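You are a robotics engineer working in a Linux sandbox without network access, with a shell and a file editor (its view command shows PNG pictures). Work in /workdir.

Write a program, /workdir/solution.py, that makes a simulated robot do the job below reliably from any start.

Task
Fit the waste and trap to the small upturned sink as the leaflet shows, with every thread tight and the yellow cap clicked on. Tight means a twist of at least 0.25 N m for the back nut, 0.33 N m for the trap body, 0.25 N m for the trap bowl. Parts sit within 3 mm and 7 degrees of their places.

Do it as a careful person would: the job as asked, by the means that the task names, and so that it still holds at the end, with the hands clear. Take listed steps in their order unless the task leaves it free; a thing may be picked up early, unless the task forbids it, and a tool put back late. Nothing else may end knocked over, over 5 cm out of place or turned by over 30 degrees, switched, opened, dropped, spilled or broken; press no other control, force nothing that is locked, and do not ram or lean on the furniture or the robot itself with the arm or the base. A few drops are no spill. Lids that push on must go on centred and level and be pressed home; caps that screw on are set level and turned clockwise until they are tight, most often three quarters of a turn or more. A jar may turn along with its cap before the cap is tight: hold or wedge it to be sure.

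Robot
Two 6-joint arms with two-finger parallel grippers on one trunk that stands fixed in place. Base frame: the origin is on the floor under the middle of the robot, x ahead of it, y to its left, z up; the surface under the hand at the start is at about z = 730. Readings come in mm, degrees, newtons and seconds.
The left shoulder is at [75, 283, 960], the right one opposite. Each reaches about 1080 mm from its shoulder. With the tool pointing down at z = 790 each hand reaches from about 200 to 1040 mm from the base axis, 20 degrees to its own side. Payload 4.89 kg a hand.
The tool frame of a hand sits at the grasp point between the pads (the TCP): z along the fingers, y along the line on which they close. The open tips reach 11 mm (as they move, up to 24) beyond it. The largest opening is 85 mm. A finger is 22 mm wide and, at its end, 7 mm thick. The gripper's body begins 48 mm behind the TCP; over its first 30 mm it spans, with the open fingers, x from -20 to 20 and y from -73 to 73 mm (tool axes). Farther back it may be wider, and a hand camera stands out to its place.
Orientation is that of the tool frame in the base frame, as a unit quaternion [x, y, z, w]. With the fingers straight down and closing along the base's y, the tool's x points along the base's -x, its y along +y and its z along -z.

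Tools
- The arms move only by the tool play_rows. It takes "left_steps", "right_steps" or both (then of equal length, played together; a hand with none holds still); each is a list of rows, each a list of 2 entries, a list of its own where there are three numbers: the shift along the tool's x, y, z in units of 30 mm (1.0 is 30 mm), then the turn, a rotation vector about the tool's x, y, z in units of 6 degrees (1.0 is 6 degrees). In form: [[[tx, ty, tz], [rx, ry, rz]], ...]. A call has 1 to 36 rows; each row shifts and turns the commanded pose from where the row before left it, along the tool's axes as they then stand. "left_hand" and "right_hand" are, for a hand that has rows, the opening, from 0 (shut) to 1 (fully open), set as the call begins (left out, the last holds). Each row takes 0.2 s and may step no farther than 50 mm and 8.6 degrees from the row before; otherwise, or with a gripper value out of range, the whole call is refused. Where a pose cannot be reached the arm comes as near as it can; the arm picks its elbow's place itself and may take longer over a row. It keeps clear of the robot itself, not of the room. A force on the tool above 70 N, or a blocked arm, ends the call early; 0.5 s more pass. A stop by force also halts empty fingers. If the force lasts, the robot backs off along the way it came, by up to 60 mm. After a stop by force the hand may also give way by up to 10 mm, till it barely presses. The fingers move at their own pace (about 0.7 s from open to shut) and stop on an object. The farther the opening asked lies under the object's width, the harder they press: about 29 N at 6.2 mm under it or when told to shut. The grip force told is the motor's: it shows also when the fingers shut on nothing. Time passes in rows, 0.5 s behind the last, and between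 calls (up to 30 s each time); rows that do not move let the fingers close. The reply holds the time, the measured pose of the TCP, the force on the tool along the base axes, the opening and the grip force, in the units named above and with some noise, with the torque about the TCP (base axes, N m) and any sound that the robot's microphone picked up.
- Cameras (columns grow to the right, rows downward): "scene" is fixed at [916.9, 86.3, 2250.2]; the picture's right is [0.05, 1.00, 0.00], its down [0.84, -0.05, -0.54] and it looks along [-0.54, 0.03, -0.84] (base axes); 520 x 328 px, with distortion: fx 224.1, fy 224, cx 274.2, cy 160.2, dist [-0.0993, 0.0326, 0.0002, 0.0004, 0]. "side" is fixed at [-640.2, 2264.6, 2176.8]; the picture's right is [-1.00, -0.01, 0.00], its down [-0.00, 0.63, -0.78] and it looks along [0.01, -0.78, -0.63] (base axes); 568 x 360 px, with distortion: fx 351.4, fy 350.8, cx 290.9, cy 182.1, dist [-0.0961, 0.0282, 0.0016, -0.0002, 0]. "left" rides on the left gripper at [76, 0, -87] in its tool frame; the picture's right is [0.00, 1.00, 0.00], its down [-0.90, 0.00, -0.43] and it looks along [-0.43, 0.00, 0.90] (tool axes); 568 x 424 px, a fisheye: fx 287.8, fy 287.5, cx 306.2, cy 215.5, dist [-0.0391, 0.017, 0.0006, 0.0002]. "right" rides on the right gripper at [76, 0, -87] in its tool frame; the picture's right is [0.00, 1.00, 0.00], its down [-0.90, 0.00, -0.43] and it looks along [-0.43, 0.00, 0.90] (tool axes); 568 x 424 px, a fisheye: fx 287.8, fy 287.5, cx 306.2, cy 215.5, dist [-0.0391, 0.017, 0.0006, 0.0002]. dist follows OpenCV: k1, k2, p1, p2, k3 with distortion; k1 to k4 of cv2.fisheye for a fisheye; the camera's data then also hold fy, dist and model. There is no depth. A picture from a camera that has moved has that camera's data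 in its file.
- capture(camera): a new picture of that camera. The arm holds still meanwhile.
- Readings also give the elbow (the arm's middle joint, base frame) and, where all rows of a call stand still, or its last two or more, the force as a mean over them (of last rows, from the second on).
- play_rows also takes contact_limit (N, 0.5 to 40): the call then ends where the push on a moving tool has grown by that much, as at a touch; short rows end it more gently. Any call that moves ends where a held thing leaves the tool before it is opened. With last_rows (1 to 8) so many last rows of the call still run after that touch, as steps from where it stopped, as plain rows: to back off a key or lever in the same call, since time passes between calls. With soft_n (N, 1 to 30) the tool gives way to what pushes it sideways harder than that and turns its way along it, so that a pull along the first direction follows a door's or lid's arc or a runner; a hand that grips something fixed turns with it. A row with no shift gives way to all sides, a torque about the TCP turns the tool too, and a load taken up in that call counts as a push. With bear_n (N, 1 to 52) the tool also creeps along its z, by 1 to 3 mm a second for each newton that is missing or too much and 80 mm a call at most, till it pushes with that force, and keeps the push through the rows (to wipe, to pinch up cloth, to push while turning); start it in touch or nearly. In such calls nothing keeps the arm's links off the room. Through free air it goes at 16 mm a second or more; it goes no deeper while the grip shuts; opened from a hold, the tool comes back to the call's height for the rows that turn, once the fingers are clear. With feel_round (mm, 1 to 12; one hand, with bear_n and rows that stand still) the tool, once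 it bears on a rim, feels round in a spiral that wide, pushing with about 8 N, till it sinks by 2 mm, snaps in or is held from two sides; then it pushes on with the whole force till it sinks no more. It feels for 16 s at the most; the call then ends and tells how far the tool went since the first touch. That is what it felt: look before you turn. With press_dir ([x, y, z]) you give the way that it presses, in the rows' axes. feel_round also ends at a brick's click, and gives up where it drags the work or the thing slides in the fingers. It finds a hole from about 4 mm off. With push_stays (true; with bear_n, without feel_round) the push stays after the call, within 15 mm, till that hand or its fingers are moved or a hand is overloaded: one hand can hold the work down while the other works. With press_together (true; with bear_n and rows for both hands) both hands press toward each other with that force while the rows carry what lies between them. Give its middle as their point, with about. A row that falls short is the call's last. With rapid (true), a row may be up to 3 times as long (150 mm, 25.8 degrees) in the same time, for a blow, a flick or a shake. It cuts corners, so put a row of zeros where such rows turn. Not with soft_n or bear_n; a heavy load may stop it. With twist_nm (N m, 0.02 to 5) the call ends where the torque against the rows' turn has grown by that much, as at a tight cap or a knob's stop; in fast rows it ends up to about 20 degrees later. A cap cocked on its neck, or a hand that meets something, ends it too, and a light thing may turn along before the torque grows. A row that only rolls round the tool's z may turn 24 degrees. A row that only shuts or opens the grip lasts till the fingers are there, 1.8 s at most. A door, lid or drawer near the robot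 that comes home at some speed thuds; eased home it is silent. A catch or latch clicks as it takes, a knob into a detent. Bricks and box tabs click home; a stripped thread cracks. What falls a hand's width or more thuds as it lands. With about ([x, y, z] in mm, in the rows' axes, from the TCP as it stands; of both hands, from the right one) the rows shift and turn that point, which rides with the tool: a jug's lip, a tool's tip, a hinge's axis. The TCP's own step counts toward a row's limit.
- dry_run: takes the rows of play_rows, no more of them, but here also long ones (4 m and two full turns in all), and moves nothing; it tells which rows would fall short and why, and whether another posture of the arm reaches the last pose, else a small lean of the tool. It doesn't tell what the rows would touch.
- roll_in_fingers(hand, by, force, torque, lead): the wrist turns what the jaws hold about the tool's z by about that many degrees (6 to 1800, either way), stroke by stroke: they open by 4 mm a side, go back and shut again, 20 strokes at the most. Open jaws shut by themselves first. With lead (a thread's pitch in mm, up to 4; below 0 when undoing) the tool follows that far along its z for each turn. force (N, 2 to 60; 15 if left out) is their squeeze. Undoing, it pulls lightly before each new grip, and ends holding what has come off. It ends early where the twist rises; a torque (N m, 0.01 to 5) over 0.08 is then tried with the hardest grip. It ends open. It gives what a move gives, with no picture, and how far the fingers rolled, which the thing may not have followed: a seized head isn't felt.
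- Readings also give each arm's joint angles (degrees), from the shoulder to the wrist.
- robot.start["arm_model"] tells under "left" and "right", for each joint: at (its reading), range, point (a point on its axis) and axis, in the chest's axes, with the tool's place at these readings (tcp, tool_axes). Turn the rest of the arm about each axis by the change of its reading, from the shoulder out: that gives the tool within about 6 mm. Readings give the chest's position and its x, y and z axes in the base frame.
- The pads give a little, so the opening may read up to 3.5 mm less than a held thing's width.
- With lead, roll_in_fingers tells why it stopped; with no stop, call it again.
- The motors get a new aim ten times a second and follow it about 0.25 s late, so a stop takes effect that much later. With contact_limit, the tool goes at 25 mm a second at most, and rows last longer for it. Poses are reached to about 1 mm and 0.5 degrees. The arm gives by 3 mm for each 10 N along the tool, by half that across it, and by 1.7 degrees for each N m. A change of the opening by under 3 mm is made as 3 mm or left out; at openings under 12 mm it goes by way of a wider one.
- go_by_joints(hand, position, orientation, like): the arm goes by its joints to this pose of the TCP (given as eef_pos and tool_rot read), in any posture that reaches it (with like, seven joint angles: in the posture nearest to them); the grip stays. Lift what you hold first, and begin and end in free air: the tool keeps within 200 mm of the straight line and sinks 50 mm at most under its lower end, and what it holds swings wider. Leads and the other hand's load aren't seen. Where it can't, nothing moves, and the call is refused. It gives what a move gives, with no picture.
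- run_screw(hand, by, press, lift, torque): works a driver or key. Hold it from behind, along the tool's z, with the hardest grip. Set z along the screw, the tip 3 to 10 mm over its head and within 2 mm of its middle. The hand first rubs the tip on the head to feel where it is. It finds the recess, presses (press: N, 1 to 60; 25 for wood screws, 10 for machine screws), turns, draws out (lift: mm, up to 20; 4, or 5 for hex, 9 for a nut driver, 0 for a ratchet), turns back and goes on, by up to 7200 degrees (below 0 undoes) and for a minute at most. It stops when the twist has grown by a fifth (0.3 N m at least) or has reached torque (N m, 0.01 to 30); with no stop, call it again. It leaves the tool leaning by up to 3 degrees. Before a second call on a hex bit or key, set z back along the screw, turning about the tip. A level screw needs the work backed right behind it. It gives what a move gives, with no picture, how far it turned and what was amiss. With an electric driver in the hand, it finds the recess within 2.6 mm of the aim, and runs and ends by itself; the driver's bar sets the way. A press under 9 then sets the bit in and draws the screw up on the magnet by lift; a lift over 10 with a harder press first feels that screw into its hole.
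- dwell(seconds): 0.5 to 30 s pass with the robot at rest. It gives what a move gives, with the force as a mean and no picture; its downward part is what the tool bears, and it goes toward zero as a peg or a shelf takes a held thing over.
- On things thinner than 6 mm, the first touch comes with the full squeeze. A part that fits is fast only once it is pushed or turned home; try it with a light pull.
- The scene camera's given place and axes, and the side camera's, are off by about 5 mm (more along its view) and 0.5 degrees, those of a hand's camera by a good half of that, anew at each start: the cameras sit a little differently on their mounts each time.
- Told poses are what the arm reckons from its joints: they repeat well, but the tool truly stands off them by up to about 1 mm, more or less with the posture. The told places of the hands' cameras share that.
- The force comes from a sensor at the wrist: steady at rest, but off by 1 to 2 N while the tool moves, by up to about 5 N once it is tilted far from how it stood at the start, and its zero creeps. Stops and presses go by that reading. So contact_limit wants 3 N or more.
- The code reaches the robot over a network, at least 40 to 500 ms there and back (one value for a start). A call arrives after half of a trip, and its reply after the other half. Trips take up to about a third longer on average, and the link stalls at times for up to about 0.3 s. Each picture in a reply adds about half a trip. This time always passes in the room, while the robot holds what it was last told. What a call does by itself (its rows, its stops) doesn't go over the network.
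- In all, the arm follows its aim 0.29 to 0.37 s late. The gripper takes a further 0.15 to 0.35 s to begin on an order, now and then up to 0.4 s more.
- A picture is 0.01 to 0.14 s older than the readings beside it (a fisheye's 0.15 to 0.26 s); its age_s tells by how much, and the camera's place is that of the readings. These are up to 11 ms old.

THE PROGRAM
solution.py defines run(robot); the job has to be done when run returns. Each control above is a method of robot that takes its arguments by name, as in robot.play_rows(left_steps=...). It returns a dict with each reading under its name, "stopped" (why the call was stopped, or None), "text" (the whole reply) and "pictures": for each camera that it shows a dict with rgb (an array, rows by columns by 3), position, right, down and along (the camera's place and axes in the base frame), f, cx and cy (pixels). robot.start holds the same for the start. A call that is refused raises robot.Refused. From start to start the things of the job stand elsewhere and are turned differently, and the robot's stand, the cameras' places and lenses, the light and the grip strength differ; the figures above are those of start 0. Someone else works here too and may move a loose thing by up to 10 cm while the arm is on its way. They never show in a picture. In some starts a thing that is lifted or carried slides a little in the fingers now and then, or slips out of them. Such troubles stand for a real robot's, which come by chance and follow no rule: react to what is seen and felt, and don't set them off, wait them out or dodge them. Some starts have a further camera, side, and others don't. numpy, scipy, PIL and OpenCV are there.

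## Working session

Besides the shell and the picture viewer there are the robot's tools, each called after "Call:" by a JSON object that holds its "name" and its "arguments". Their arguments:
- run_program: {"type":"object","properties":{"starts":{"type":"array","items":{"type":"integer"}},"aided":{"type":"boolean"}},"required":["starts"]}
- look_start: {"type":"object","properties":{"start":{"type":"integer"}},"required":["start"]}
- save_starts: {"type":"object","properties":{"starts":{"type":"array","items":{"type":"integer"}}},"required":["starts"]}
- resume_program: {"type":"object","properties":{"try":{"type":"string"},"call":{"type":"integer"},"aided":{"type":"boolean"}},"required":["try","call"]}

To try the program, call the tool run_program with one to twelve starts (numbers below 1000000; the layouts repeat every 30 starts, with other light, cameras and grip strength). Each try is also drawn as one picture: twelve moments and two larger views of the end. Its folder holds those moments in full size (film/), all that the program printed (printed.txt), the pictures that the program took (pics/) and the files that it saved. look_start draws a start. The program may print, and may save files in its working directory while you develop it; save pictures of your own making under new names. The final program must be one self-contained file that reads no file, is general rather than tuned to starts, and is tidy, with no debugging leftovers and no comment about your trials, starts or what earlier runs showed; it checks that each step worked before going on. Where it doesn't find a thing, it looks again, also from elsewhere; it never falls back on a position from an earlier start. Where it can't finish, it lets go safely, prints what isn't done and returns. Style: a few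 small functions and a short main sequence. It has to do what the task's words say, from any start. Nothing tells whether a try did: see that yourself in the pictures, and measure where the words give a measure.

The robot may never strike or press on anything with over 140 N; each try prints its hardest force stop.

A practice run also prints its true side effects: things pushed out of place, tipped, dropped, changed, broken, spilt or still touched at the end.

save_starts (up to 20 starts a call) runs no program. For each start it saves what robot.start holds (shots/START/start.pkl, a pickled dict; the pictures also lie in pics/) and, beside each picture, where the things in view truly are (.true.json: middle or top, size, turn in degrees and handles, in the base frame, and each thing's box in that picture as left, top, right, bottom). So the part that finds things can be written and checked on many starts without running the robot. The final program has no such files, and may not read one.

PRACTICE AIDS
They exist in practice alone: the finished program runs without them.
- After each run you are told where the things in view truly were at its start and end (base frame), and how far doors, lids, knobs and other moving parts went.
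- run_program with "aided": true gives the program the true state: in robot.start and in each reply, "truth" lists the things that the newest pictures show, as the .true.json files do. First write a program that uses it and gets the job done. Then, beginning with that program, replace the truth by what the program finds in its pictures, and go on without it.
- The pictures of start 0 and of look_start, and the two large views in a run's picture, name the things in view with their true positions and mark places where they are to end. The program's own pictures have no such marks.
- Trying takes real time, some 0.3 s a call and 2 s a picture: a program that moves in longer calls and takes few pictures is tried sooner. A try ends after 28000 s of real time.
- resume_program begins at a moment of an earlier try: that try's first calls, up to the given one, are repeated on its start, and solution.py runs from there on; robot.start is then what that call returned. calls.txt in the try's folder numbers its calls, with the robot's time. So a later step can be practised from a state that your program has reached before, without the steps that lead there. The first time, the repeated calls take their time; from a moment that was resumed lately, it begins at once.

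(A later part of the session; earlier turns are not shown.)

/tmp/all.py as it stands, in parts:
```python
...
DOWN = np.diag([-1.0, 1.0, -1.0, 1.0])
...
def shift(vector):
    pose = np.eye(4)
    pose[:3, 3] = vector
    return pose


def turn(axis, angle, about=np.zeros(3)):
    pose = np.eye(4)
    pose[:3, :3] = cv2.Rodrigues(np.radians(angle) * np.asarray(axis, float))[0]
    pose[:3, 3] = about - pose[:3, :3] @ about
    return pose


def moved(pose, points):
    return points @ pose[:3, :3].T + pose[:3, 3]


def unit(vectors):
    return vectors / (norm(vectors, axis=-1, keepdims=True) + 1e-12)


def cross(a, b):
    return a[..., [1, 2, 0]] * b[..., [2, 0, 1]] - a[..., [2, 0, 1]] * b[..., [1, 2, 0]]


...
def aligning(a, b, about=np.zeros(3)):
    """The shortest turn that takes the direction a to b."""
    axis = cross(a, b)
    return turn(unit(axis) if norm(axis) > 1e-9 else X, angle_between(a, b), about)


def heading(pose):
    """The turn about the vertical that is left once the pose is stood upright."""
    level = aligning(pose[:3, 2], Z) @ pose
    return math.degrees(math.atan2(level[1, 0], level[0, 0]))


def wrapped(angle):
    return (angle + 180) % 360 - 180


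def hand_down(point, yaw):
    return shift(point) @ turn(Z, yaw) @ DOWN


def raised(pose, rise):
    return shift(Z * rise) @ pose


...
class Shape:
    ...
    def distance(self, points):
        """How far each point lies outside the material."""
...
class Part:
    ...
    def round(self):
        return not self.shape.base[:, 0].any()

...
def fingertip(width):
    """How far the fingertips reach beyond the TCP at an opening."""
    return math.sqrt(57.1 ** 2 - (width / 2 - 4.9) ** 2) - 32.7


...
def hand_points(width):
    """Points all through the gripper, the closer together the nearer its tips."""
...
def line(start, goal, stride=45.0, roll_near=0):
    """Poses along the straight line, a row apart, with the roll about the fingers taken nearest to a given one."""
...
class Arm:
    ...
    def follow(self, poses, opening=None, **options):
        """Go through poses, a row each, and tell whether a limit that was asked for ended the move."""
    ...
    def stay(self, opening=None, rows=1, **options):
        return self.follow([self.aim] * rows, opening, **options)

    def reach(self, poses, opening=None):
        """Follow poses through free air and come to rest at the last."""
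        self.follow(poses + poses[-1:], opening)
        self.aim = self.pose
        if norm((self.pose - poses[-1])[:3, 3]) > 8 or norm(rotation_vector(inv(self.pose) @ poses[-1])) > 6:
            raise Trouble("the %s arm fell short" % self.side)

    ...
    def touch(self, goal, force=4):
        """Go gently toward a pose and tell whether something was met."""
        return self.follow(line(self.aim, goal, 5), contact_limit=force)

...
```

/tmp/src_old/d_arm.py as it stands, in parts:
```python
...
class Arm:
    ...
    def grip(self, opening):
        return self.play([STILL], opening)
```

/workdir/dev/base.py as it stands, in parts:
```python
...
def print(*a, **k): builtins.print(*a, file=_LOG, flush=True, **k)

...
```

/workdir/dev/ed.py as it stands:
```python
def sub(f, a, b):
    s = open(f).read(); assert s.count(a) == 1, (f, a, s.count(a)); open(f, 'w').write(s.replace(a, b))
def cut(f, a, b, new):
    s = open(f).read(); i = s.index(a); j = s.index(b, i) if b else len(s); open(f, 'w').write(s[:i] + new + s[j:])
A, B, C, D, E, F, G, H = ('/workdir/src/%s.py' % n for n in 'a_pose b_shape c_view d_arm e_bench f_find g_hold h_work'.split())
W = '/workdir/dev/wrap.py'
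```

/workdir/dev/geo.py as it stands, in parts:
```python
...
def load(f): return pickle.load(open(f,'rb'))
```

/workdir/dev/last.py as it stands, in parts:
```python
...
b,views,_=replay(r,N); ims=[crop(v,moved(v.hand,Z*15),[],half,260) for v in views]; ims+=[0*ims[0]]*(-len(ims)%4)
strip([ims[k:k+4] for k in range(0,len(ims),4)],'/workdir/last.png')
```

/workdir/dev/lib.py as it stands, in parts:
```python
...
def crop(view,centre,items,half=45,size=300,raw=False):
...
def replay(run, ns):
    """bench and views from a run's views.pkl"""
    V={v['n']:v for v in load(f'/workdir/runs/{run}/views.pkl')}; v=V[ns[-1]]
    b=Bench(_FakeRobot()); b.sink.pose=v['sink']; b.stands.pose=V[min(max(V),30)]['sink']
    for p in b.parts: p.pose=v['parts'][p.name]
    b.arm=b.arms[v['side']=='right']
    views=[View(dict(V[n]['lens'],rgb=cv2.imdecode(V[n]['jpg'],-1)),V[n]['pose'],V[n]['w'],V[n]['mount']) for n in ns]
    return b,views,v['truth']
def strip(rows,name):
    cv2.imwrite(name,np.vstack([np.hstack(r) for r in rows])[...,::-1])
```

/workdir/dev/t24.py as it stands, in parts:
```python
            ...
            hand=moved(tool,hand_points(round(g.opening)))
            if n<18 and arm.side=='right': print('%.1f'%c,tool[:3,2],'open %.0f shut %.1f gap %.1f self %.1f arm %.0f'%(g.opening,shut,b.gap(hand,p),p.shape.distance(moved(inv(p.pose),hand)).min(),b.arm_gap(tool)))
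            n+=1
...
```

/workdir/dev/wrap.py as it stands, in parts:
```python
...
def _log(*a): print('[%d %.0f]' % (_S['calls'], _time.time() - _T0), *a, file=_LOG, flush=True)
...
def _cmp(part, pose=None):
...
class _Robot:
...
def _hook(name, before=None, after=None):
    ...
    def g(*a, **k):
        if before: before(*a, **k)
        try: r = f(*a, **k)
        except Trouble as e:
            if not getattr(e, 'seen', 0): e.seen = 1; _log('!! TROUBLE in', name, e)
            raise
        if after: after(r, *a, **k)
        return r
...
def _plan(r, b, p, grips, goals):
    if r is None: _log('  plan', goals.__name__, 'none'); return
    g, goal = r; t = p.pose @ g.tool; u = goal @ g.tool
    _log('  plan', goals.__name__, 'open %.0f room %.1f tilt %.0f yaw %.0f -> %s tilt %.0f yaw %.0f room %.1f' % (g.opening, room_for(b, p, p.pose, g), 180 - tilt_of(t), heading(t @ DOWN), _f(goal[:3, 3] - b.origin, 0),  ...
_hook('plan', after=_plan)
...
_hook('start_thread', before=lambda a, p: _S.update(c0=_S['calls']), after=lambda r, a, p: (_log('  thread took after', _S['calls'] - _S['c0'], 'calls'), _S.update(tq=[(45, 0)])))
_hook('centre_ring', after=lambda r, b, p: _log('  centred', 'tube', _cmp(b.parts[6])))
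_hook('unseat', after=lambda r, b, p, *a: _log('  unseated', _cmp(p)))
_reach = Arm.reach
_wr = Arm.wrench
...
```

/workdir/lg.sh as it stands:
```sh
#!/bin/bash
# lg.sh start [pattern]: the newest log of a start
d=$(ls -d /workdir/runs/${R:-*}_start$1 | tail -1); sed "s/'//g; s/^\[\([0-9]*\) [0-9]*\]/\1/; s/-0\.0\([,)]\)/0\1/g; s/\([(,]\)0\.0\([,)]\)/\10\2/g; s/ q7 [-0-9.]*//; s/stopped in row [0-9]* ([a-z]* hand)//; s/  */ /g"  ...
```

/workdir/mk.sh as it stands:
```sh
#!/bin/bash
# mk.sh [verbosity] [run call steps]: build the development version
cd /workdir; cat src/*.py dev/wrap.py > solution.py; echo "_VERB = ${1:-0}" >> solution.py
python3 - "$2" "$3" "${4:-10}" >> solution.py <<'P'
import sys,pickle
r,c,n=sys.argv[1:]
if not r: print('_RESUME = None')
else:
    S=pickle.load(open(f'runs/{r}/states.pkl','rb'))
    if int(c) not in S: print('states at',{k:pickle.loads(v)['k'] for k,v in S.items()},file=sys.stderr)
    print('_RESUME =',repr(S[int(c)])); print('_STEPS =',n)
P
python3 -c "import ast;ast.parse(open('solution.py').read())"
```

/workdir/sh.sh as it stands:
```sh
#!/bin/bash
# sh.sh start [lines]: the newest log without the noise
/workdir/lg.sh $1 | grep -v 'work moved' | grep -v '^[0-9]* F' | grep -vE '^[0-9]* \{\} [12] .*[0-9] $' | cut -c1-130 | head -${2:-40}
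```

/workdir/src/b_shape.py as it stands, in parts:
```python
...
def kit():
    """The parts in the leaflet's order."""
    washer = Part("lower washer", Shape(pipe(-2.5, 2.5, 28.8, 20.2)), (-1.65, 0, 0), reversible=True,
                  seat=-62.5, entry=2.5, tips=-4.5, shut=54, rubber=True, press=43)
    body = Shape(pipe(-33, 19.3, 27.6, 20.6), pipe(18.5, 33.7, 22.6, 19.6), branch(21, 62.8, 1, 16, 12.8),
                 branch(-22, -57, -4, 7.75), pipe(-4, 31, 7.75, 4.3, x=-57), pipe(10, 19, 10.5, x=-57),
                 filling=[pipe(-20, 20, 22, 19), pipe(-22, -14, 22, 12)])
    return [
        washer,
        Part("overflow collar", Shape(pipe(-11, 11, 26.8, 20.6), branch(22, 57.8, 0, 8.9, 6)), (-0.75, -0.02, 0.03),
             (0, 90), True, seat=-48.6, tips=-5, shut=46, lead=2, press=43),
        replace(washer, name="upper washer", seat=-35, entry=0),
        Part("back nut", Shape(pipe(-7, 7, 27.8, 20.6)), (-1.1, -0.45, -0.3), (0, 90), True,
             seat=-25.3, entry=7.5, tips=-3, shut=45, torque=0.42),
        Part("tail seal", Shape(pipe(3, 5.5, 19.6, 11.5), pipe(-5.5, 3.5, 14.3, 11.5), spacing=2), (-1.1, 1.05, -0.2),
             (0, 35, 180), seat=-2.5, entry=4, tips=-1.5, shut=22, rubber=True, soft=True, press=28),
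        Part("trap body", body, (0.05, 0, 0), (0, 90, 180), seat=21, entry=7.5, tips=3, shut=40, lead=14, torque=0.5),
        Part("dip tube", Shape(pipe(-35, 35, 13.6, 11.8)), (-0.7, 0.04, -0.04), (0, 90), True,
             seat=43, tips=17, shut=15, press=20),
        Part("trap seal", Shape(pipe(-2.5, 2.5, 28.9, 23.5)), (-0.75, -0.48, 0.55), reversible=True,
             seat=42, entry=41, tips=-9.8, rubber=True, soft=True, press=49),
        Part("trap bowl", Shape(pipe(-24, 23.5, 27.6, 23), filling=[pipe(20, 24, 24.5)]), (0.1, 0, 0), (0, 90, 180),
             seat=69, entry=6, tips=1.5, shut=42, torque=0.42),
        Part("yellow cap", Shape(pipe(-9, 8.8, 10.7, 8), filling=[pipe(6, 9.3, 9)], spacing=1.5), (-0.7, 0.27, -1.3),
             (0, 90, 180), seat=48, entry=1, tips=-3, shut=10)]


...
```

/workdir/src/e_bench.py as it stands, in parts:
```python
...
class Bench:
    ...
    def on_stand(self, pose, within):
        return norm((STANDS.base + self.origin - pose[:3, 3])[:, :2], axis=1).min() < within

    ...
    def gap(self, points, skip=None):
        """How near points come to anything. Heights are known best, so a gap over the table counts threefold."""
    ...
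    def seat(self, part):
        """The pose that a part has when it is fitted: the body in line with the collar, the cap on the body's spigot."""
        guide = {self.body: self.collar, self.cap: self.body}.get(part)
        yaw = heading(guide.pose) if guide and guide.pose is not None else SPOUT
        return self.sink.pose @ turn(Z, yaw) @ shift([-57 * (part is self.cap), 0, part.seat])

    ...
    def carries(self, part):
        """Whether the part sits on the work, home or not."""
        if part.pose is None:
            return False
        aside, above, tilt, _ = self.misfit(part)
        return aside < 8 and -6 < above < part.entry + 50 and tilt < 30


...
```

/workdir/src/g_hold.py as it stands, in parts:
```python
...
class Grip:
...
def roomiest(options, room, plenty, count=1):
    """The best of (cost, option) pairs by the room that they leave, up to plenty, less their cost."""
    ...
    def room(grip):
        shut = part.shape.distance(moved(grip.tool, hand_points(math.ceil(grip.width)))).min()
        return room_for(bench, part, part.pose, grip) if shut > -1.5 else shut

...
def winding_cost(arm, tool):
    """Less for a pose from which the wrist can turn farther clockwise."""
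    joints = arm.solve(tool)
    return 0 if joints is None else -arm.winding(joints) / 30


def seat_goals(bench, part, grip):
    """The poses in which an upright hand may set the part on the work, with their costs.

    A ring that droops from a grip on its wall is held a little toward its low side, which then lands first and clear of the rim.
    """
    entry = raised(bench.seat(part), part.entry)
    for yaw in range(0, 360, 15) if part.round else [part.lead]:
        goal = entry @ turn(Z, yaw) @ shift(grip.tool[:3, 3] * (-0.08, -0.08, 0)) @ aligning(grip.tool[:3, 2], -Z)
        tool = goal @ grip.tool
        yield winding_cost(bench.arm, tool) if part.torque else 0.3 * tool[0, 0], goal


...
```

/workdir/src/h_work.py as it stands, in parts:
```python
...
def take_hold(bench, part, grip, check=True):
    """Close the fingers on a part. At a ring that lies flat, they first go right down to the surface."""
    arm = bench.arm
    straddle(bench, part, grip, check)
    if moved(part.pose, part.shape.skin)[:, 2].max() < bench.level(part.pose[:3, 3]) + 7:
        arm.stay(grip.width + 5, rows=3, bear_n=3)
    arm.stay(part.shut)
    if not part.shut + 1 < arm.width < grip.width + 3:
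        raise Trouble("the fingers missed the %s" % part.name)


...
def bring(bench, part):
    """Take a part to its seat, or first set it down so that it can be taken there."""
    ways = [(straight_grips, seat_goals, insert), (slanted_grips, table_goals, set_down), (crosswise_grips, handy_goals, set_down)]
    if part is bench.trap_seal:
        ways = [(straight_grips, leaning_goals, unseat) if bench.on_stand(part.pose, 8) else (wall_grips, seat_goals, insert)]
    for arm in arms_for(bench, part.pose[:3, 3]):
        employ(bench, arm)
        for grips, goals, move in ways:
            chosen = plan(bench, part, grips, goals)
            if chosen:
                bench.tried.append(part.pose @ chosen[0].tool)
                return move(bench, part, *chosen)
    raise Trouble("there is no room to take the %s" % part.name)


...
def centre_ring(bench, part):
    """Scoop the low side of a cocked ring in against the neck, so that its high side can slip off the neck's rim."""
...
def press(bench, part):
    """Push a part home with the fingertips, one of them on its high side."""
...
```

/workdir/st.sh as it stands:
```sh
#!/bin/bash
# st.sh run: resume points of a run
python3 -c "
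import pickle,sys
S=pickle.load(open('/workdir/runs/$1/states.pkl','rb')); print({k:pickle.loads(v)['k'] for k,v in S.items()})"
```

```bash
cd /workdir; ./sh.sh 24 70
```

```text
291 examine trap body v3 0.62 (-13.3,-379.9,-122.6) t90 y19 err(-0.2,-0.6,1.6) tt90 ty2 
291 plan seat_goals none
291 plan table_goals none
291 plan handy_goals open 58 room 3.0 tilt 2 yaw -89 -> (-70,-280,-115) tilt 0 yaw -120 room 3.0
297 picked w 47.7 (-14.5,-379.9,-97.6) t90 y18 err(0.6,-0.5,1.6) tt90 ty1
300 in hand v5 w 47.7 slid (0.4,0,0.6) (0,-0.6,0.3) (-70.5,-280.6,-100.2) t90 y-15 err(0.9,-0.9,1.1) tt90 ty-30
301 letting go (-70.2,-279.8,-112.9) t90 y-15 err(1.3,-1.1,1.4) tt91 ty-30 w 47.7
309 examine trap body v8 0.65 (-72.5,-278.4,-112.5) t90 y-13 err(-0.1,0.3,1.7) tt90 ty-30 
309 plan seat_goals none
309 plan table_goals open 58 room 7.5 tilt 45 yaw 61 -> (-70,-280,-109) tilt 45 yaw 60 room 7.5
315 picked w 47.7 (-73.5,-278.1,-87.4) t90 y-13 err(0.9,-1.4,1.8) tt90 ty-31
318 in hand v10 w 47.7 slid (0.8,0,-0.6) (0,-0.2,0) (-70.3,-280.5,-94.0) t0 y-15 err(1.8,-0.4,2.0) tt1 ty-15
319 letting go (-70.3,-280.1,-106.6) t0 y-15 err(0.8,-1.0,2.4) tt0 ty-15 w 47.7
327 examine trap body v13 0.57 (-71.8,-280.0,-109.0) t0 y-15 err(-0.7,0.1,0) tt0 ty-15 
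327 plan seat_goals open 70 room 8.2 tilt 0 yaw -15 -> (1,-1,28) tilt 0 yaw -77 room 8.4
333 picked w 54.7 (-71.9,-280.0,-83.6) t0 y-15 err(-0.8,0,0.4) tt0 ty-15
336 in hand v15 w 54.7 slid (0.1,0,-1.2) (0,-1.2,-0.9) (1.4,-1.7,52.1) t0 y-77 err(0.5,0.3,2.1) tt1 ty-78
347 bears (0.3,0.9,0.7) (-0.06,-0.01,0.02)
356 bears (-0.3,0,4.2) (0.05,-0.01,0.00)
360 mouth (0.4,-0.1)
362 {bear_n: 8, feel_round: 4} 2 (1.5,0.6,50.8) F (-2.4,6.7,7.2) Tz -0.05 w 54.7 
368 thread took after 6 calls
369 letting go (3.6,0,28.9) t0 y-122 err(0.7,0.7,1.9) tt0 ty-123 w 54.7
377 examine trap body v18 0.57 (2.1,-0.7,28.4) t1 y-123 err(-0.7,-0.1,1.3) tt0 ty-123 mis(0,7.4,1.0,-30.3)
439 screwed True total 1097 [0.05, 0.06, 0.22, 0.31, 0.42, 0.43, 0.57] Tz 0.57 (5.2,-1.0,20.0) t1 y-95 err(1.1,-0.9,-1.0) tt0 ty-9
445 examine trap body v21 0.57 (3.6,-0.6,21.0) t0 y-94 err(-0.5,-0.5,0) tt0 ty-94 mis(0,0.0,0,0.5)
445 == DONE trap body
451 examine dip tube v24 0.61 (-68.8,-200.3,-107.0) t0 err(-0.1,-0.9,0) tt0 
451 plan seat_goals open 42 room 8.4 tilt 0 yaw 0 -> (4,-1,43) tilt 0 yaw 0 room 8.4
457 picked w 27.5 (-68.8,-200.3,-82.1) t0 err(-0.2,-1.0,0) tt0
460 in hand v26 w 27.5 slid (0.6,0,-0.6) (0,0.9,0) (3.8,-0.6,56.6) t0 err(-0.6,-1.2,0.6) tt1
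462 {bear_n: 8, feel_round: 4} 2 (3.7,-0.9,83.3) F (-1.4,-0.1,0.5) Tz 0.0 w 27.5 : it sank and bears again, or is held from two si
463 letting go (3.2,-1.1,43.1) t1 err(-1.1,-0.7,0.1) tt0 w 27.5
471 examine dip tube v29 0.46 (4.9,-0.9,43.0) t0 err(0.5,-0.5,0) tt0 mis(1.1,0,0,0.0)
471 == DONE dip tube
477 examine trap seal v32 0.55 (100.2,-185.3,-130.5) t0 err(-0.1,-1.0,0.5) tt0 
477 plan leaning_goals open 73 room 3.0 tilt 0 yaw -60 -> (109,-200,-121) tilt 0 yaw -60 room 6.8
483 {} 2 (108.6,-199.9,-112.4) F (-0.6,-0.7,-1.0) Tz -0.01 w 56.0 : the held 
485 unseated (108.7,-200.1,-128.5) t0 err(0.4,-0.7,1.5) tt19
491 examine trap seal v36 0.52 (107.8,-199.6,-129.1) t19 err(-0.5,-0.2,0.9) tt19 
491 plan seat_goals open 22 room 4.2 tilt 0 yaw 16 -> (4,-3,83) tilt 0 yaw -0 room 5.4
497 picked w 7.0 (107.4,-199.9,-104.5) t19 err(1.1,-0.6,-0.5) tt14
499 in hand v37 w 7.0 slid (0,0.0,0) (0,0.0,0) (3.2,-3.7,103.5) t18 err(0.9,-1.3,-1.5) tt13
500 letting go (4.6,-3.5,79.9) t19 err(1.3,-1.1,-1.1) tt13 w 7.0
508 examine trap seal v40 0.50 (3.7,4.7,51.7) t24 err(-0.6,-0.9,-0.3) tt25 mis(5.4,9.7,24.1,0)
511 centred tube (5.0,-0.7,43.0) t0 err(0.6,-0.4,0) tt1
517 examine trap seal v43 0.55 (3.4,5.7,51.8) t30 err(0.1,-0.9,0.8) tt30 
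517 plan seat_goals none
518 plan seat_goals none
518 !! TROUBLE in bring there is no room to take the trap seal
526 examine trap seal v46 0.53 (3.6,5.5,51.6) t31 err(0.3,-1.1,0.6) tt30 
526 plan seat_goals none
527 plan seat_goals none
527 !! TROUBLE in bring there is no room to take the trap seal
535 examine trap seal v49 0.55 (3.5,6.0,52.0) t31 err(0.1,-0.6,1.0) tt30 
535 plan seat_goals none
536 plan seat_goals none
536 !! TROUBLE in bring there is no room to take the trap seal
544 examine trap seal v52 0.52 (3.4,5.6,51.9) t31 err(0,-1.0,0.9) tt30 
544 plan seat_goals none
545 plan seat_goals none
545 !! TROUBLE in bring there is no room to take the trap seal
553 examine trap seal v55 0.55 (3.1,5.8,52.3) t31 err(-0.2,-0.8,1.3) tt30 
553 plan seat_goals none
554 plan seat_goals none
554 !! TROUBLE in bring there is no room to take the trap seal
562 examine trap seal v58 0.53 (3.4,5.5,51.2) t31 err(0.1,-1.1,0.2) tt30 
562 plan seat_goals none
563 plan seat_goals none
563 !! TROUBLE in bring there is no room to take the trap seal
```

```bash
cd /workdir/dev; cat > t25.py <<'E'
from lib import *
b,views,truth=replay('056_start24',[38,39,40,41,42,43])
c=b.seat(b.trap_seal)[:3,3]+8*Z
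strip([[crop(v,c,[],45,300) for v in views[:3]],[crop(v,c,[],45,300) for v in views[3:]]],'/workdir/last.png')
E
python3 t25.py; grep -nE '^(50[89]|51[012]) ' ../runs/056_start24/calls.txt | cut -c1-200; tail -n +225 ../runs/056_start24/calls.txt | head -3 | cut -c1-200
```

```text
508:508 1070.1 s capture
509:509 1076.4 s play_rows
510:510 1079.1 s play_rows
511:511 1082.4 s play_rows
512:512 1087.2 s play_rows
225 509.3 s play_rows
226 510.3 s play_rows
227 511.2 s play_rows
```

View /workdir/last.png

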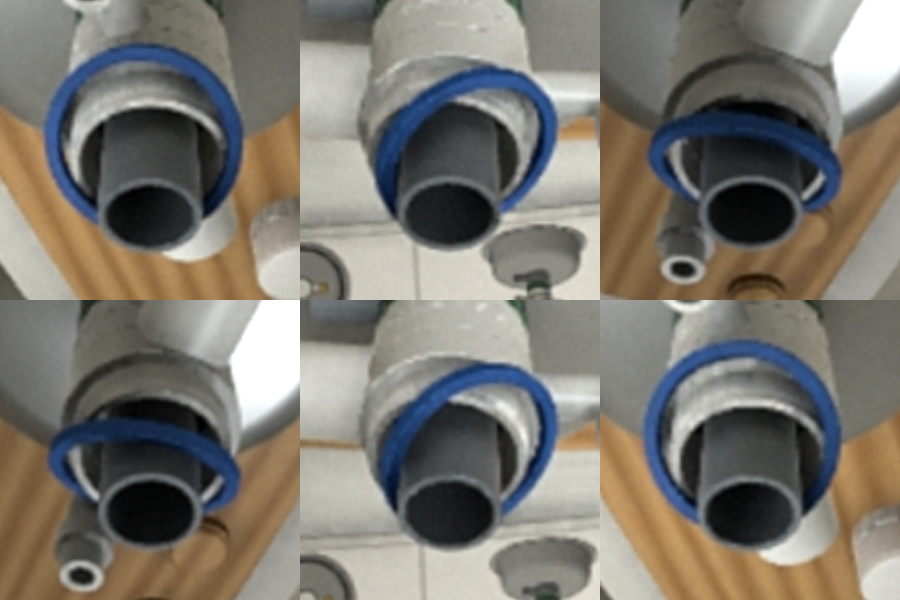

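```bash
cd /workdir; ls runs | tail -14 | tr '\n' ' '; grep -n -A1 'Part("trap seal"' runs/044_start2/solution.py | tail -1; for s in 2 3 27 9 14 26; do echo "-- $s"; R=044 ./lg.sh $s | grep -v 'work moved' | sed -n '/DONE dip tube/,/DONE trap seal/p' | grep -E 'examine|picked|letting|TROUB|hand' | head -9 | sed 's/examine trap seal/ex/; s/err([^)]*)//' | cut -c1-100; done
```

```text
044_start7 044_start9 045_start15 046_start15 047_start16 048_start15 049_start15 050_start14 051_start14 052_start14 053_start14 054_start14 055_start26 056_start24 222-             seat=42, entry=38.5, shut=24, rubber=True, soft=True, press=49),
-- 2
428 ex v108 0.54 (100.3,-185.4,-130.5) t0  tt0 
436 !! TROUBLE in take_hold the fingers missed the trap seal
444 ex v112 0.54 (100.7,-185.6,-130.5) t0  tt0 
452 !! TROUBLE in take_hold the fingers missed the trap seal
460 ex v116 0.56 (101.1,-184.9,-130.5) t0  tt0 
469 picked w 26.9 (100.3,-184.7,-103.3) t0  tt2
471 in hand v117 w 26.9 slid (0,0.0,0) (0,0,0) (2.1,3.6,94.1) t0  tt1
472 letting go (2.3,3.9,82.4) t0  tt1 w 26.9
480 ex v120 0.51 (2.4,3.0,42.0) t0  tt0 mis(1.2,0,0.0,0)
-- 3
470 ex v118 0.58 (100.0,-185.3,-130.5) t0  tt0 
479 picked w 28.5 (100.1,-184.8,-103.5) t0  tt1
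481 in hand v119 w 28.5 slid (0,0.0,0) (0,0.0,0) (-1.0,3.8,95.0) t0  tt0
482 letting go (0.4,4.5,79.9) t0  tt0 w 28.5
490 ex v122 0.50 (-0.6,-1.1,51.7) t21  tt22 mis(5.1,9.7,20.9,0)
503 ex v125 0.52 (-0.6,0.7,52.3) t22  tt21 mis(4.1,10.3,21.6,0)
516 ex v128 0.53 (-0.8,2.5,51.2) t18  tt18 mis(2.6,9.2,18.0,0)
529 ex v131 0.55 (-0.8,4.8,42.0) t0  tt0 mis(0.7,0,0.0,0)
-- 27
514 ex v129 0.57 (100.1,-185.2,-130.5) t0  tt0 
523 picked w 26.7 (100.2,-184.9,-103.4) t0  tt1
525 in hand v130 w 26.7 slid (0,0.0,0) (0,0.0,0) (-2.1,0,94.6) t0  tt1
526 letting go (-1.7,1.0,80.6) t0  tt0 w 26.7
534 ex v133 0.56 (-2.3,-2.2,51.0) t18  tt17 mis(2.6,9.0,18.0,0)
547 ex v136 0.51 (-2.4,0.2,42.0) t0  tt0 mis(0.4,0,0,0.0)
-- 9
507 ex v126 0.55 (100.4,-185.1,-130.5) t0  tt0 
516 picked w 27.3 (100.4,-184.8,-103.2) t0  tt1
518 in hand v127 w 27.3 slid (0,0.0,0) (0,0,0) (-0.7,-4.8,94.4) t0  tt1
519 letting go (-1.3,-5.4,80.5) t0  tt1 w 27.3
527 ex v130 0.54 (-0.9,-8.2,51.6) t19  tt19 mis(3.3,9.6,19.1,0)
540 ex v133 0.55 (-1.8,-4.5,42.0) t0  tt0 mis(0.9,0,0.0,0)
-- 14
399 ex v100 0.49 (100.0,-184.9,-130.5) t0  tt0 
407 !! TROUBLE in take_hold the fingers missed the trap seal
415 ex v104 0.52 (93.9,-167.8,-128.3) t17  tt19 
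423 !! TROUBLE in take_hold the fingers missed the trap seal
431 ex v108 0.53 (81.0,-177.3,-128.5) t19  tt19 
439 !! TROUBLE in take_hold the fingers missed the trap seal
447 ex v112 0.53 (77.6,-158.1,-129.7) t16  tt17 
455 !! TROUBLE in take_hold the fingers missed the trap seal
463 ex v116 0.52 (97.8,-158.1,-129.3) t17  tt17 
-- 26
442 ex v112 0.56 (100.0,-184.7,-130.5) t0  tt0 
450 !! TROUBLE in take_hold the fingers missed the trap seal
458 ex v116 0.59 (84.7,-198.2,-129.0) t17  tt18 
467 !! TROUBLE in pick_up : the held thing left the tool; the commanded pose is now the measured one
467 letting go (83.7,-198.4,-100.0) t0  tt19 w 24.3
475 ex v120 0.58 (82.1,-193.9,-129.3) t18  tt18 
484 !! TROUBLE in pick_up : the held thing left the tool; the commanded pose is now the measured one
484 letting go (81.5,-193.8,-99.9) t0  tt19 w 24.3
492 ex v124 0.60 (81.5,-188.5,-129.3) t18  tt19 
```

```bash
cd /workdir; for r in 045_start15 046_start15 047_start16 048_start15 049_start15 050_start14 051_start14 052_start14 053_start14 054_start14 055_start26; do echo "-- $r"; cat runs/$r/log.txt | sed "s/'//g; s/^\[\([0-9]*\) [0-9]*\]/\1/; s/  */ /g" | grep -E 'trap seal|picked|letting|TROUB|unseat|pinch|width' | sed 's/examine trap seal/ex/; s/err([^)]*)//; s/; the commanded.*//' | head -7 | cut -c1-90 | tr '\n' '|'; echo; done; ls dev; sed -n '/^def centre_ring/,/^def press/p' runs/044_start2/solution.py
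```

```text
-- 045_start15
292 picked w 54.8 (-99.3,-227.8,-84.2) t0 y-90  tt0 ty-90|304 letting go (2.0,1.1,26.4) t0 y-139  tt0 ty-138 w 54.8|
-- 046_start15
292 picked w 54.8 (-100.3,-227.5,-84.5) t0 y-89  tt0 ty-90|303 letting go (1.3,0.8,28.5) t0 y-124  tt0 ty-123 w 54.8|382 !! TROUBLE in install the trap body would not go home|
-- 047_start16
300 picked w 54.8 (-110.4,-180.3,-84.2) t0 y0  tt0 ty0|311 letting go (1.4,-0.5,28.3) t0 y-123  tt0 ty-124 w 54.8|
-- 048_start15
292 picked w 54.8 (-99.0,-227.5,-84.4) t0 y-90  tt0 ty-90|
-- 049_start15
292 picked w 54.8 (-99.7,-226.6,-84.4) t0 y-90  tt0 ty-90|
-- 050_start14
416 ex v3 0.52 (93.9,-167.9,-128.3) t17  tt19 |430 ex v8 0.53 (98.5,-166.3,-128.8) t18  tt19 |
-- 051_start14
400 ex v3 0.49 (99.8,-184.9,-130.5) t0  tt0 | width = part.across(part.tips)|
-- 052_start14
400 ex v3 0.50 (100.0,-184.9,-130.5) t0  tt0 |408 unseated (116.5,-180.5,-128.5) t0  tt19|414 ex v7 0.50 (115.5,-180.0,-128.7) t17  tt19 |420 !! TROUBLE in pick_up stopped in row 4 (right hand): the held thing left the tool|420 letting go (122.0,-177.5,-105.3) t18  tt19 w 0.0|428 ex v11 0.49 (112.7,-195.4,-128.5) t19  tt19 |433 !! TROUBLE in take_hold the fingers missed the trap seal|
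-- 053_start14
400 ex v3 0.49 (100.0,-185.0,-130.5) t0  tt0 |408 unseated (117.0,-184.9,-128.5) t0  tt19|414 ex v7 0.49 (116.9,-184.2,-129.0) t17  tt19 |420 picked w 6.8 (117.0,-184.4,-104.4) t17  tt11|423 letting go (-1.0,1.6,81.1) t17  tt12 w 6.8|431 ex v11 0.41 (-1.9,8.1,51.0) t22  tt30 mis(5.8,9.0,22.0,0.0)|443 ex v14 0.46 (-2.6,6.3,52.3) t26  tt29 mis(6.2,10.3,26.0,0.0)|
-- 054_start14
432 ex v3 0.40 (-1.7,7.3,49.9) t24  tt30 mis(5.2,7.9,23.7,0.0)|442 ex v6 0.45 (-3.2,6.2,51.7) t22  tt26 mis(5.5,9.7,21.9,0.0)|452 ex v9 0.50 (-3.0,4.9,52.3) t25  tt24 mis(5.3,10.3,24.5,0.0)|462 ex v12 0.51 (-1.9,0.8,51.9) t20  tt18 mis(1.2,9.9,19.8,0.0)|472 ex v15 0.50 (-1.7,-0.4,51.0) t15  tt15 mis(0.4,9.0,15.5,0.0)|482 ex v18 0.46 (-1.7,-1.2,42.0) t0  tt0 mis(1.3,0.0,0.0,0.0)|482 == DONE trap seal|
-- 055_start26
443 ex v3 0.56 (100.0,-184.7,-130.5) t0  tt0 |451 unseated (95.7,-168.2,-128.5) t0  tt19|457 ex v7 0.60 (95.2,-171.3,-129.0) t18  tt19 |463 picked w 7.2 (95.1,-171.0,-104.0) t18  tt15|466 letting go (0.4,4.1,80.6) t18  tt14 w 7.2|474 ex v11 0.51 (0.7,-3.9,52.4) t21  tt21 mis(4.9,10.4,21.4,0.0)|484 ex v14 0.56 (0.3,-0.9,51.3) t16  tt14 mis(1.7,9.3,15.5,0.0)|
base.py
collect.py
e1.py
e10.py
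e11.py
e12.py
e13.py
e14.py
e15.py
e16.py
e17.py
e2.py
e3.py
e4.py
e5.py
e6.py
e7.py
e8.py
e9.py
ed.py
geo.py
last.py
lib.py
mkstate.py
sheet.py
show.py
t24.py
t25.py
t_cal.py
t_cal2.py
t_dbg.py
t_dims.py
t_dims2.py
t_false.py
t_heat.py
t_parts.py
t_plan.py
t_search.py
t_spot.py
t_tube.py
t_v2.py
t_view.py
t_w.py
wrap.py
x1.py
x2.py
x3.py
def centre_ring(bench, part):
    """Push the low side of a cocked ring in against the neck, so that its high side can slip off the neck's rim."""
    arm, lean = bench.arm, part.pose[:3, 2]
    yaw = wrapped(2 * math.degrees(math.atan2(lean[1], lean[0])) + 180) / 2
    tool = hand_down(bench.seat(part)[:3, 3] + Z * (fingertip(56) - 1), yaw)
    go(bench, raised(tool, 40), 76)
    arm.touch(tool)
    for width in (66, 61, 56.5, 70):
        arm.stay(width)
    arm.reach(line(arm.aim, raised(tool, 40)))


def press(bench, part):
```

```bash
cd /workdir; cp -r src src_wall; cd dev; python3 - <<'E'
from ed import *
sub(B,'seat=42, entry=41, tips=-9.8, rubber=True','seat=42, entry=17, tips=-5, shut=50, rubber=True')
sub(H,'''    arm.stay(part.shut)
    if not part.shut + 1 < arm.width < grip.width + 3:''','''    if part is bench.trap_seal and bench.on_stand(part.pose, 8):
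        arm.stay(grip.width - 2.5)
        arm.follow([raised(arm.aim, 11)])
    arm.stay(part.shut)
    if not part.shut + 1 < arm.width < grip.width + 3 and part is not bench.trap_seal:''')
sub(H,'''    if part is bench.trap_seal:
        ways = [(straight_grips, leaning_goals, unseat) if bench.on_stand(part.pose, 8) else (wall_grips, seat_goals, insert)]
''','')
sub(G,' @ shift(grip.tool[:3, 3] * (-0.08, -0.08, 0)) @ aligning(grip.tool[:3, 2], -Z)','')
sub(W,"_hook('unseat', after=lambda r, b, p, *a: _log('  unseated', _cmp(p)))\n",'')
E
cd ..; ./st.sh 056_start24; ./mk.sh 1 056_start24 471 1 2>&1 | tail -1
```

```text
{285: 5, 303: 5, 321: 5, 371: 5, 439: 5, 445: 6, 465: 6, 471: 7, 485: 7, 502: 7, 511: 7, 520: 7, 529: 7, 538: 7, 547: 7, 556: 7, 565: 7, 574: 7, 583: 7, 592: 7, 601: 7, 610: 7, 619: 7}
```

Call:
{"name": "resume_program", "arguments": {"try": "runs/056_start24", "call": 471, "aided": true}}

```text
start 24: the program ran to its end; ended at 2221 s after 577 calls; force stops 0; side effects: none; picture: runs/057_start24/film.png
truly, at the start (base frame, mm): rubber washer middle [520.0, 70.0, 751.0], turned -90.0 degrees; overflow collar middle [683.0, 83.0, 751.0], turned -18.0 degrees; rubber washer middle [520.0, 155.0, 751.0], turned -90.0 degrees; tail seal middle [768.0, 84.0, 745.0], turned -17.0 degrees; dip tube middle [551.0, -315.0, 775.0], turned -159.0 degrees; trap seal middle [720.0, -300.0, 751.0], turned -90.0 degrees; back nut middle [671.0, 235.0, 737.0], turned -20.0 degrees; trap body middle [592.0, -469.0, 760.0], turned 8.0 degrees; trap bowl middle [640.0, -358.0, 764.0], turned -160.0 degrees; blanking cap middle [510.0, -456.0, 741.0], turned 174.0 degrees; small upturned sink middle [620.0, -115.0, 811.0], turned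 -90.0 degrees; wooden parts board middle [620.0, -115.0, 742.0], turned -90.0 degrees
truly, at the end (base frame, mm): rubber washer middle [623.0, -117.0, 847.0], turned -65.0 degrees; overflow collar middle [623.0, -132.0, 834.0], turned -92.0 degrees; rubber washer middle [624.0, -116.0, 820.0], turned -75.0 degrees; tail seal middle [623.0, -117.0, 880.0], turned -17.0 degrees; dip tube middle [623.0, -116.0, 925.0], turned -159.0 degrees; trap seal middle [718.0, -299.0, 752.0], turned -98.0 degrees; back nut middle [623.0, -117.0, 857.0], turned 165.0 degrees; trap body middle [624.0, -113.0, 903.0], turned -94.0 degrees; trap bowl middle [640.0, -358.0, 764.0], turned -160.0 degrees; blanking cap middle [565.0, -483.0, 741.0], turned -7.0 degrees
Not fitted: trap seal, dip tube, trap bowl, yellow cap (the trap seal would not go home).
```

```bash
cd /workdir; ./lg.sh 24 | grep -v 'work moved' | head -30 | cut -c1-140
```

```text
478 examine trap seal v3 0.55 (100.1,-185.2,-130.5) t0 err(-0.2,-0.8,0.5) tt0 
478 plan seat_goals open 73 room 2.9 tilt 0 yaw -45 -> (4,-1,59) tilt 0 yaw -0 room 7.2
482 {contact_limit: 6} 8 (100.5,-185.5,-116.5) F (-0.4,-1.1,-0.4) Tz -0.01 w 73.0 
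484 {} 1 (100.2,-185.4,-106.0) F (-0.4,-0.4,-0.8) Tz -0.01 w 55.7 : the held 
485 hold w 50.6 (0,0.0,14.1) (0.00,0.00,-1.00)
486 picked w 49.6 (99.8,-185.5,-95.5) t0 err(-0.5,-0.1,35.5) tt0
488 in hand v4 w 49.6 slid (0,0.0,0) (0,0.0,0) (3.8,-1.1,94.8) t0 err(-96.6,184.3,225.8) tt0
489 {contact_limit: 4} 8 (3.8,-1.2,70.5) F (-1.0,-0.3,-0.5) Tz 0.0 w 49.6 
489 letting go (3.8,-1.1,56.4) t0 err(-96.5,184.3,187.4) tt0 w 49.6
497 examine trap seal v7 0.09 NONE 
503 survey trap seal v8 0.51 (99.6,-185.7,-128.9) t2 err(-0.8,-0.3,2.1) tt0
509 examine trap seal v13 0.56 (99.6,-185.5,-130.5) t0 err(-0.8,-0.1,0.5) tt0 
515 examine trap seal v16 0.56 (99.8,-185.7,-130.5) t0 err(-0.5,-0.3,0.5) tt0 
515 plan seat_goals open 73 room 3.0 tilt 0 yaw 75 -> (4,-1,59) tilt 0 yaw 0 room 7.2
519 {contact_limit: 6} 9 (98.7,-185.2,-116.8) F (-0.8,-0.1,-0.6) Tz 0.0 w 73.3 
521 {} 1 (99.3,-185.2,-105.5) F (-0.8,-0.4,-0.3) Tz -0.01 w 55.0 : the held 
522 hold w 50.9 (0,0.0,14.1) (0.00,0.00,-1.00)
523 picked w 50.6 (99.0,-185.2,-94.6) t0 err(0.7,-0.8,35.4) tt5
525 in hand v17 w 50.6 slid (0,0.0,0) (0,0.0,0) (4.8,-0.9,94.1) t0 err(-93.6,183.5,224.1) tt5
526 {contact_limit: 4} 8 (3.8,-1.4,70.8) F (-0.9,-0.5,-0.4) Tz -0.01 w 50.6 
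526 letting go (3.9,-1.4,56.7) t0 err(-94.5,183.0,186.7) tt5 w 50.6
534 examine trap seal v20 0.05 NONE 
540 survey trap seal v21 0.52 (97.5,-184.8,-127.8) t8 err(-0.8,-0.4,2.3) tt5
546 examine trap seal v26 0.60 (97.7,-184.6,-127.9) t6 err(-0.7,-0.2,2.2) tt5 
552 examine trap seal v29 0.59 (97.5,-184.4,-130.5) t0 err(-0.8,0,-0.5) tt5 
552 plan seat_goals open 73 room 2.9 tilt 0 yaw -18 -> (4,-1,59) tilt 0 yaw -0 room 7.2
556 {contact_limit: 6} 8 (98.1,-184.9,-116.7) F (-0.6,-0.4,-0.7) Tz -0.01 w 73.3 
559 {} 1 (98.0,-184.8,-104.8) F (-0.8,-0.4,0.2) Tz -0.02 w 49.6 : the held 
559 hold w 49.6 (0,0.0,14.1) (0.00,0.00,-1.00)
560 picked w 49.6 (97.6,-184.7,-94.5) t0 err(-0.7,-1.3,35.5) tt6
```

```bash
cd /workdir; grep -n 'soft\|trap_seal' runs/044_start2/solution.py | cut -c1-190; sed -n '/^def take_hold/,/^def let_go/p' runs/044_start2/solution.py;  head -c 1500 dev/x3.py; grep -l -i 'trap seal' dev/e*.py dev/x*.py
```

```text
184:    soft: bool = False  # whether the grip squashes it
217:             (0, 35, 180), seat=-2.5, entry=4, tips=-1.5, shut=22, rubber=True, soft=True, press=28),
222:             seat=42, entry=38.5, shut=24, rubber=True, soft=True, press=49),
670:        self.collar, self.body, self.trap_seal, self.cap = (self.parts[k] for k in (1, 5, 7, 9))
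1087:    if part is bench.trap_seal:
1130:    if not part.soft:
1174:    if part.shape.inner[0] > 20 and not part.soft:
1197:    if part is bench.trap_seal:
1307:            elif part is bench.trap_seal and bench.misfit(part)[0] > 2:
def take_hold(bench, part, grip, check=True):
    """Close the fingers on a part, after a last look that it is still there."""
    arm, tool = bench.arm, part.pose @ grip.tool
    above = shift(way_out(tool) * 40) @ tool
    go(bench, above, grip.opening)
    if check and grade(part, part.pose, [arm.look()], bench.others(part, tool[:3, 3], 200)) < 0.12:
        raise Trouble("the %s is no longer there" % part.name)
    arm.reach(line(arm.aim, above))
    if arm.touch(tool, 6) or norm((arm.pose - tool)[:3, 3]) > 4:
        raise Trouble("the fingers did not get to the %s" % part.name)
    if part is bench.trap_seal:
        gather(bench, part, grip)
    arm.stay(part.shut)
    if not part.shut + 1 < arm.width < grip.width + 3:
        raise Trouble("the fingers missed the %s" % part.name)


def gather(bench, part, grip):
    """Make ready to squeeze a limp ring flat, which alone makes it hold.

    It is eased off its stand, on which it would bind; lying flat, it is swept together by the fingertips.
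    """
    arm, floor = bench.arm, bench.level(part.pose[:3, 3])
    if part.pose[2, 3] > floor + 5:
        arm.stay(grip.width - 2.5)
        arm.follow([raised(arm.aim, max(floor, bench.origin[2] + BOARD) + 16 + fingertip(grip.width) - arm.pose[2, 3])])
        arm.stay(part.shut)
    else:
        for width in np.linspace(grip.width + 2, part.shut, 5):
            arm.stay(width, rows=3, bear_n=2.5)
    part.pose = shift(arm.pose[:3, 3] - Z * (fingertip(arm.width) - 2.5))
    grip.tool = inv(part.pose) @ arm.pose


def let_go(bench, opening):
def run(robot):
    st = dict(robot.start); R = Arm(robot, 'right', st)
    def ring():
        R.pic(); return truth(st, 'trap seal')[0]
    R.go([520, -250, 1100], DOWN); R.still(1)
    t = ring(); c = np.array(t['centre']) * [1, 1, 0]
    # choose the closing direction with the most room
    oth = [np.array(x['centre'][:2]) for x in st['truth'] if x['name'] in ('trap bowl', 'trap body', 'dip tube', 'blanking cap')]
    def room(y):
        u = rotz(y)[:2, 1]
        return min([np.linalg.norm(o - c[:2] - s * 45 * u) for o in oth for s in (-1, 1)] + [200]) - 60 * abs(u[1]) - 0.05 * abs(y)
    Rt = rotz(max(range(-120, 121, 15), key=room)) @ DOWN
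    R.go(c + [0, 0, 900], Rt)
    for mode in 'ABABABAB':
        t = ring()
        if abs(t['centre'][2] - 751.5) > 1.1 or t['tilt'] > 2: print('not on stand', t['centre'] - c, t['tilt']); break
        precise(R, c + [0, 0, 790], Rt); R.still(1, hand=70)
        R.go(c + [0, 0, 742.5 + tip(56)], step=15)
        R.still(1, hand=24 if mode == 'A' else 55); t = ring(); s = f"{mode} closed w {R.w} g {st['right_grasp_force']} z {t['centre'][2]} t{t['tilt']}"
        rep = R.go(R.cp + [0, 0, 40], step=45, hand=24); s += ' stop' if rep['stopped'] else ''
        for i in range(2):
            t = ring(); s += f" | w {R.w} g {st['right_grasp_force']} over {np.round(np.array(t['centre']) - R.p + [0, 0, tip(R.w)], 0)} t{t['tilt']}"; R.still(8)
        print(s)
        if R.w > 25.5:
            R.go(c + [0, 0, 770 + tip(27)], step=15); R.dev/e12.py
dev/e13.py
dev/e14.py
dev/e15.py
dev/e2.py
dev/x1.py
dev/x2.py
dev/x3.py
```

```bash
cd /workdir; rm -r src; mv src_wall src; cd dev; python3 - <<'E'
from ed import *
sub(W,"_hook('centre_ring',","_hook('unseat', after=lambda r, b, p, *a: _log('  unseated', _cmp(p)))\n_hook('centre_ring',")
cut(H,'def centre_ring(','def press(','''def centre_ring(bench, part):
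    """Scoop the low side of a cocked ring in against the neck, so that its high side can slip off the neck's rim."""
    arm, seat, low = bench.arm, bench.seat(part)[:3, 3], unit(part.pose[:3, 2] * (1, 1, 0))
    sag = max(seat[2] - 1 - moved(part.pose, part.shape.skin)[:, 2].min(), 0)
    scoops = []
    for aside in range(-60, 61, 10):
        side = moved(turn(Z, aside), low)
        hand = turn(cross(Z, side), 15) @ hand_down(np.zeros(3), wrapped(2 * math.degrees(math.atan2(side[1], side[0])) + 180) / 2)
        end = shift(seat + 28 * side - 2.5 * Z) @ hand @ shift((0, -34 * np.sign(hand[:3, 1] @ side), -fingertip(68)))
        scoops.append((abs(aside) / 30, (side, shift(8 * side - 1.8 * sag * Z) @ end, end)))
    for side, start, end in roomiest(scoops, lambda scoop: bench.gap(moved(scoop[1], hand_points(68)), part), 2):
        go(bench, raised(start, 50), 68)
        arm.touch(start, 6)
        arm.reach(line(arm.aim, end, 2) + [end] + line(end, shift(3 * side + 10 * Z) @ end, 3) + [raised(end, 45)])


''')
sub(G,'''        yield winding_cost(bench.arm, tool) if part.torque else 0.3 * tool[0, 0], goal''','''        yield winding_cost(bench.arm, tool) if part.torque else 0.3 * tool[0, 0] + abs(tool - goal)[1, 3] / 5, goal''')
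sub(G,'''    A ring that droops from a grip on its wall is held a little toward its low side, which then lands first and clear of the rim.
''','''    A ring that is held by its wall swings toward that side as it drops, so that side is set in a little, and away from the branches.
''')
sub(E,'and tilt < 30','and tilt < 40')
E
cat > t26.py <<'E'
from lib import *
b,views,truth=replay('056_start24',[38,39,40])
V=load('/workdir/runs/056_start24/views.pkl'); p=b.trap_seal
p0=[v for v in V if v['n']==41][0]['parts']['trap seal']
def go(b,g,o): print('   go',(g[:3,3]-b.origin).round(), 'yaw %.0f'%heading(g@DOWN),'gap %.1f'%b.gap(moved(raised(g,-50),hand_points(68)),p))
b.arm.touch=b.arm.reach=lambda *a:None
for yaw in range(0,360,45):
    p.pose=turn(Z,yaw,b.seat(p)[:3,3])@p0; print(p.pose[:3,2],end=''); centre_ring(b,p)
E
OMP_NUM_THREADS=1 python3 t26.py; cd ..; ./mk.sh 0
```

```text
[-0.02  0.41  0.91][-0.3   0.28  0.91][-0.41 -0.02  0.91][-0.28 -0.3   0.91][ 0.02 -0.41  0.91][ 0.3  -0.28  0.91][0.41 0.02 0.91][0.28 0.3  0.91]
```

```bash
cd /workdir/dev; cat >> t26.py <<'E'
def roomiest(o,room,plenty):
    for c,s in o[::3]:
        pts=moved(s[1],hand_points(68)); print(s[0].round(1),(s[1][:3,3]-b.origin).round(),[(t.name[:9],round(t.shape.distance(moved(inv(t.pose),pts)).min(),1)) for t in (b.body,b.tube)], round(room(s),1))
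    return []
print(); p.pose=turn(Z,90,b.seat(p)[:3,3])@p0; centre_ring(b,p)
E
OMP_NUM_THREADS=1 python3 t26.py | tail -5; sed -n '/^def turn/,/^def shift/p;/^def moved/,/^$/p;/^def hand_down/,/^$/p' ../src/a_pose.py | head -30
```

```text
[-0.02  0.41  0.91][-0.3   0.28  0.91][-0.41 -0.02  0.91][-0.28 -0.3   0.91][ 0.02 -0.41  0.91][ 0.3  -0.28  0.91][0.41 0.02 0.91][0.28 0.3  0.91]
def turn(axis, angle, about=np.zeros(3)):
    pose = np.eye(4)
    pose[:3, :3] = cv2.Rodrigues(np.radians(angle) * np.asarray(axis, float))[0]
    pose[:3, 3] = about - pose[:3, :3] @ about
    return pose


def moved(pose, points):
def moved(pose, points):
    return points @ pose[:3, :3].T + pose[:3, 3]
    return points @ pose[:3, :3].T + pose[:3, 3]



def unit(vectors):
    return vectors / (norm(vectors, axis=-1, keepdims=True) + 1e-12)


def cross(a, b):
    return a[..., [1, 2, 0]] * b[..., [2, 0, 1]] - a[..., [2, 0, 1]] * b[..., [1, 2, 0]]


def rotation_vector(pose):
    return Rotation.from_matrix(pose[:3, :3]).as_rotvec(degrees=True)


def angle_between(a, b):
    return math.degrees(math.atan2(norm(cross(a, b)), a @ b))
```

```bash
cd /workdir/dev; head -n -5 t26.py | sed 's/^b.arm.touch=/import lib; lib.go=go; b.arm.touch=/' > t27.py; OMP_NUM_THREADS=1 python3 t27.py
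```

```text
[-0.02  0.41  0.91]   go [ -3.   7. 108.] yaw 22 gap 5.0
[-0.3   0.28  0.91]   go [ -5.   5. 108.] yaw 47 gap 5.9
[-0.41 -0.02  0.91]   go [ -7.  -0. 108.] yaw -88 gap 5.9
[-0.28 -0.3   0.91]   go [ -5.  -5. 108.] yaw -43 gap 2.2
[ 0.02 -0.41  0.91]   go [  5.  -5. 108.] yaw 42 gap 5.5
[ 0.3  -0.28  0.91]   go [  5.  -5. 108.] yaw 47 gap 5.9
[0.41 0.02 0.91]   go [  7.   0. 108.] yaw -88 gap 5.9
[0.28 0.3  0.91]   go [  5.   5. 108.] yaw -43 gap 5.9
```

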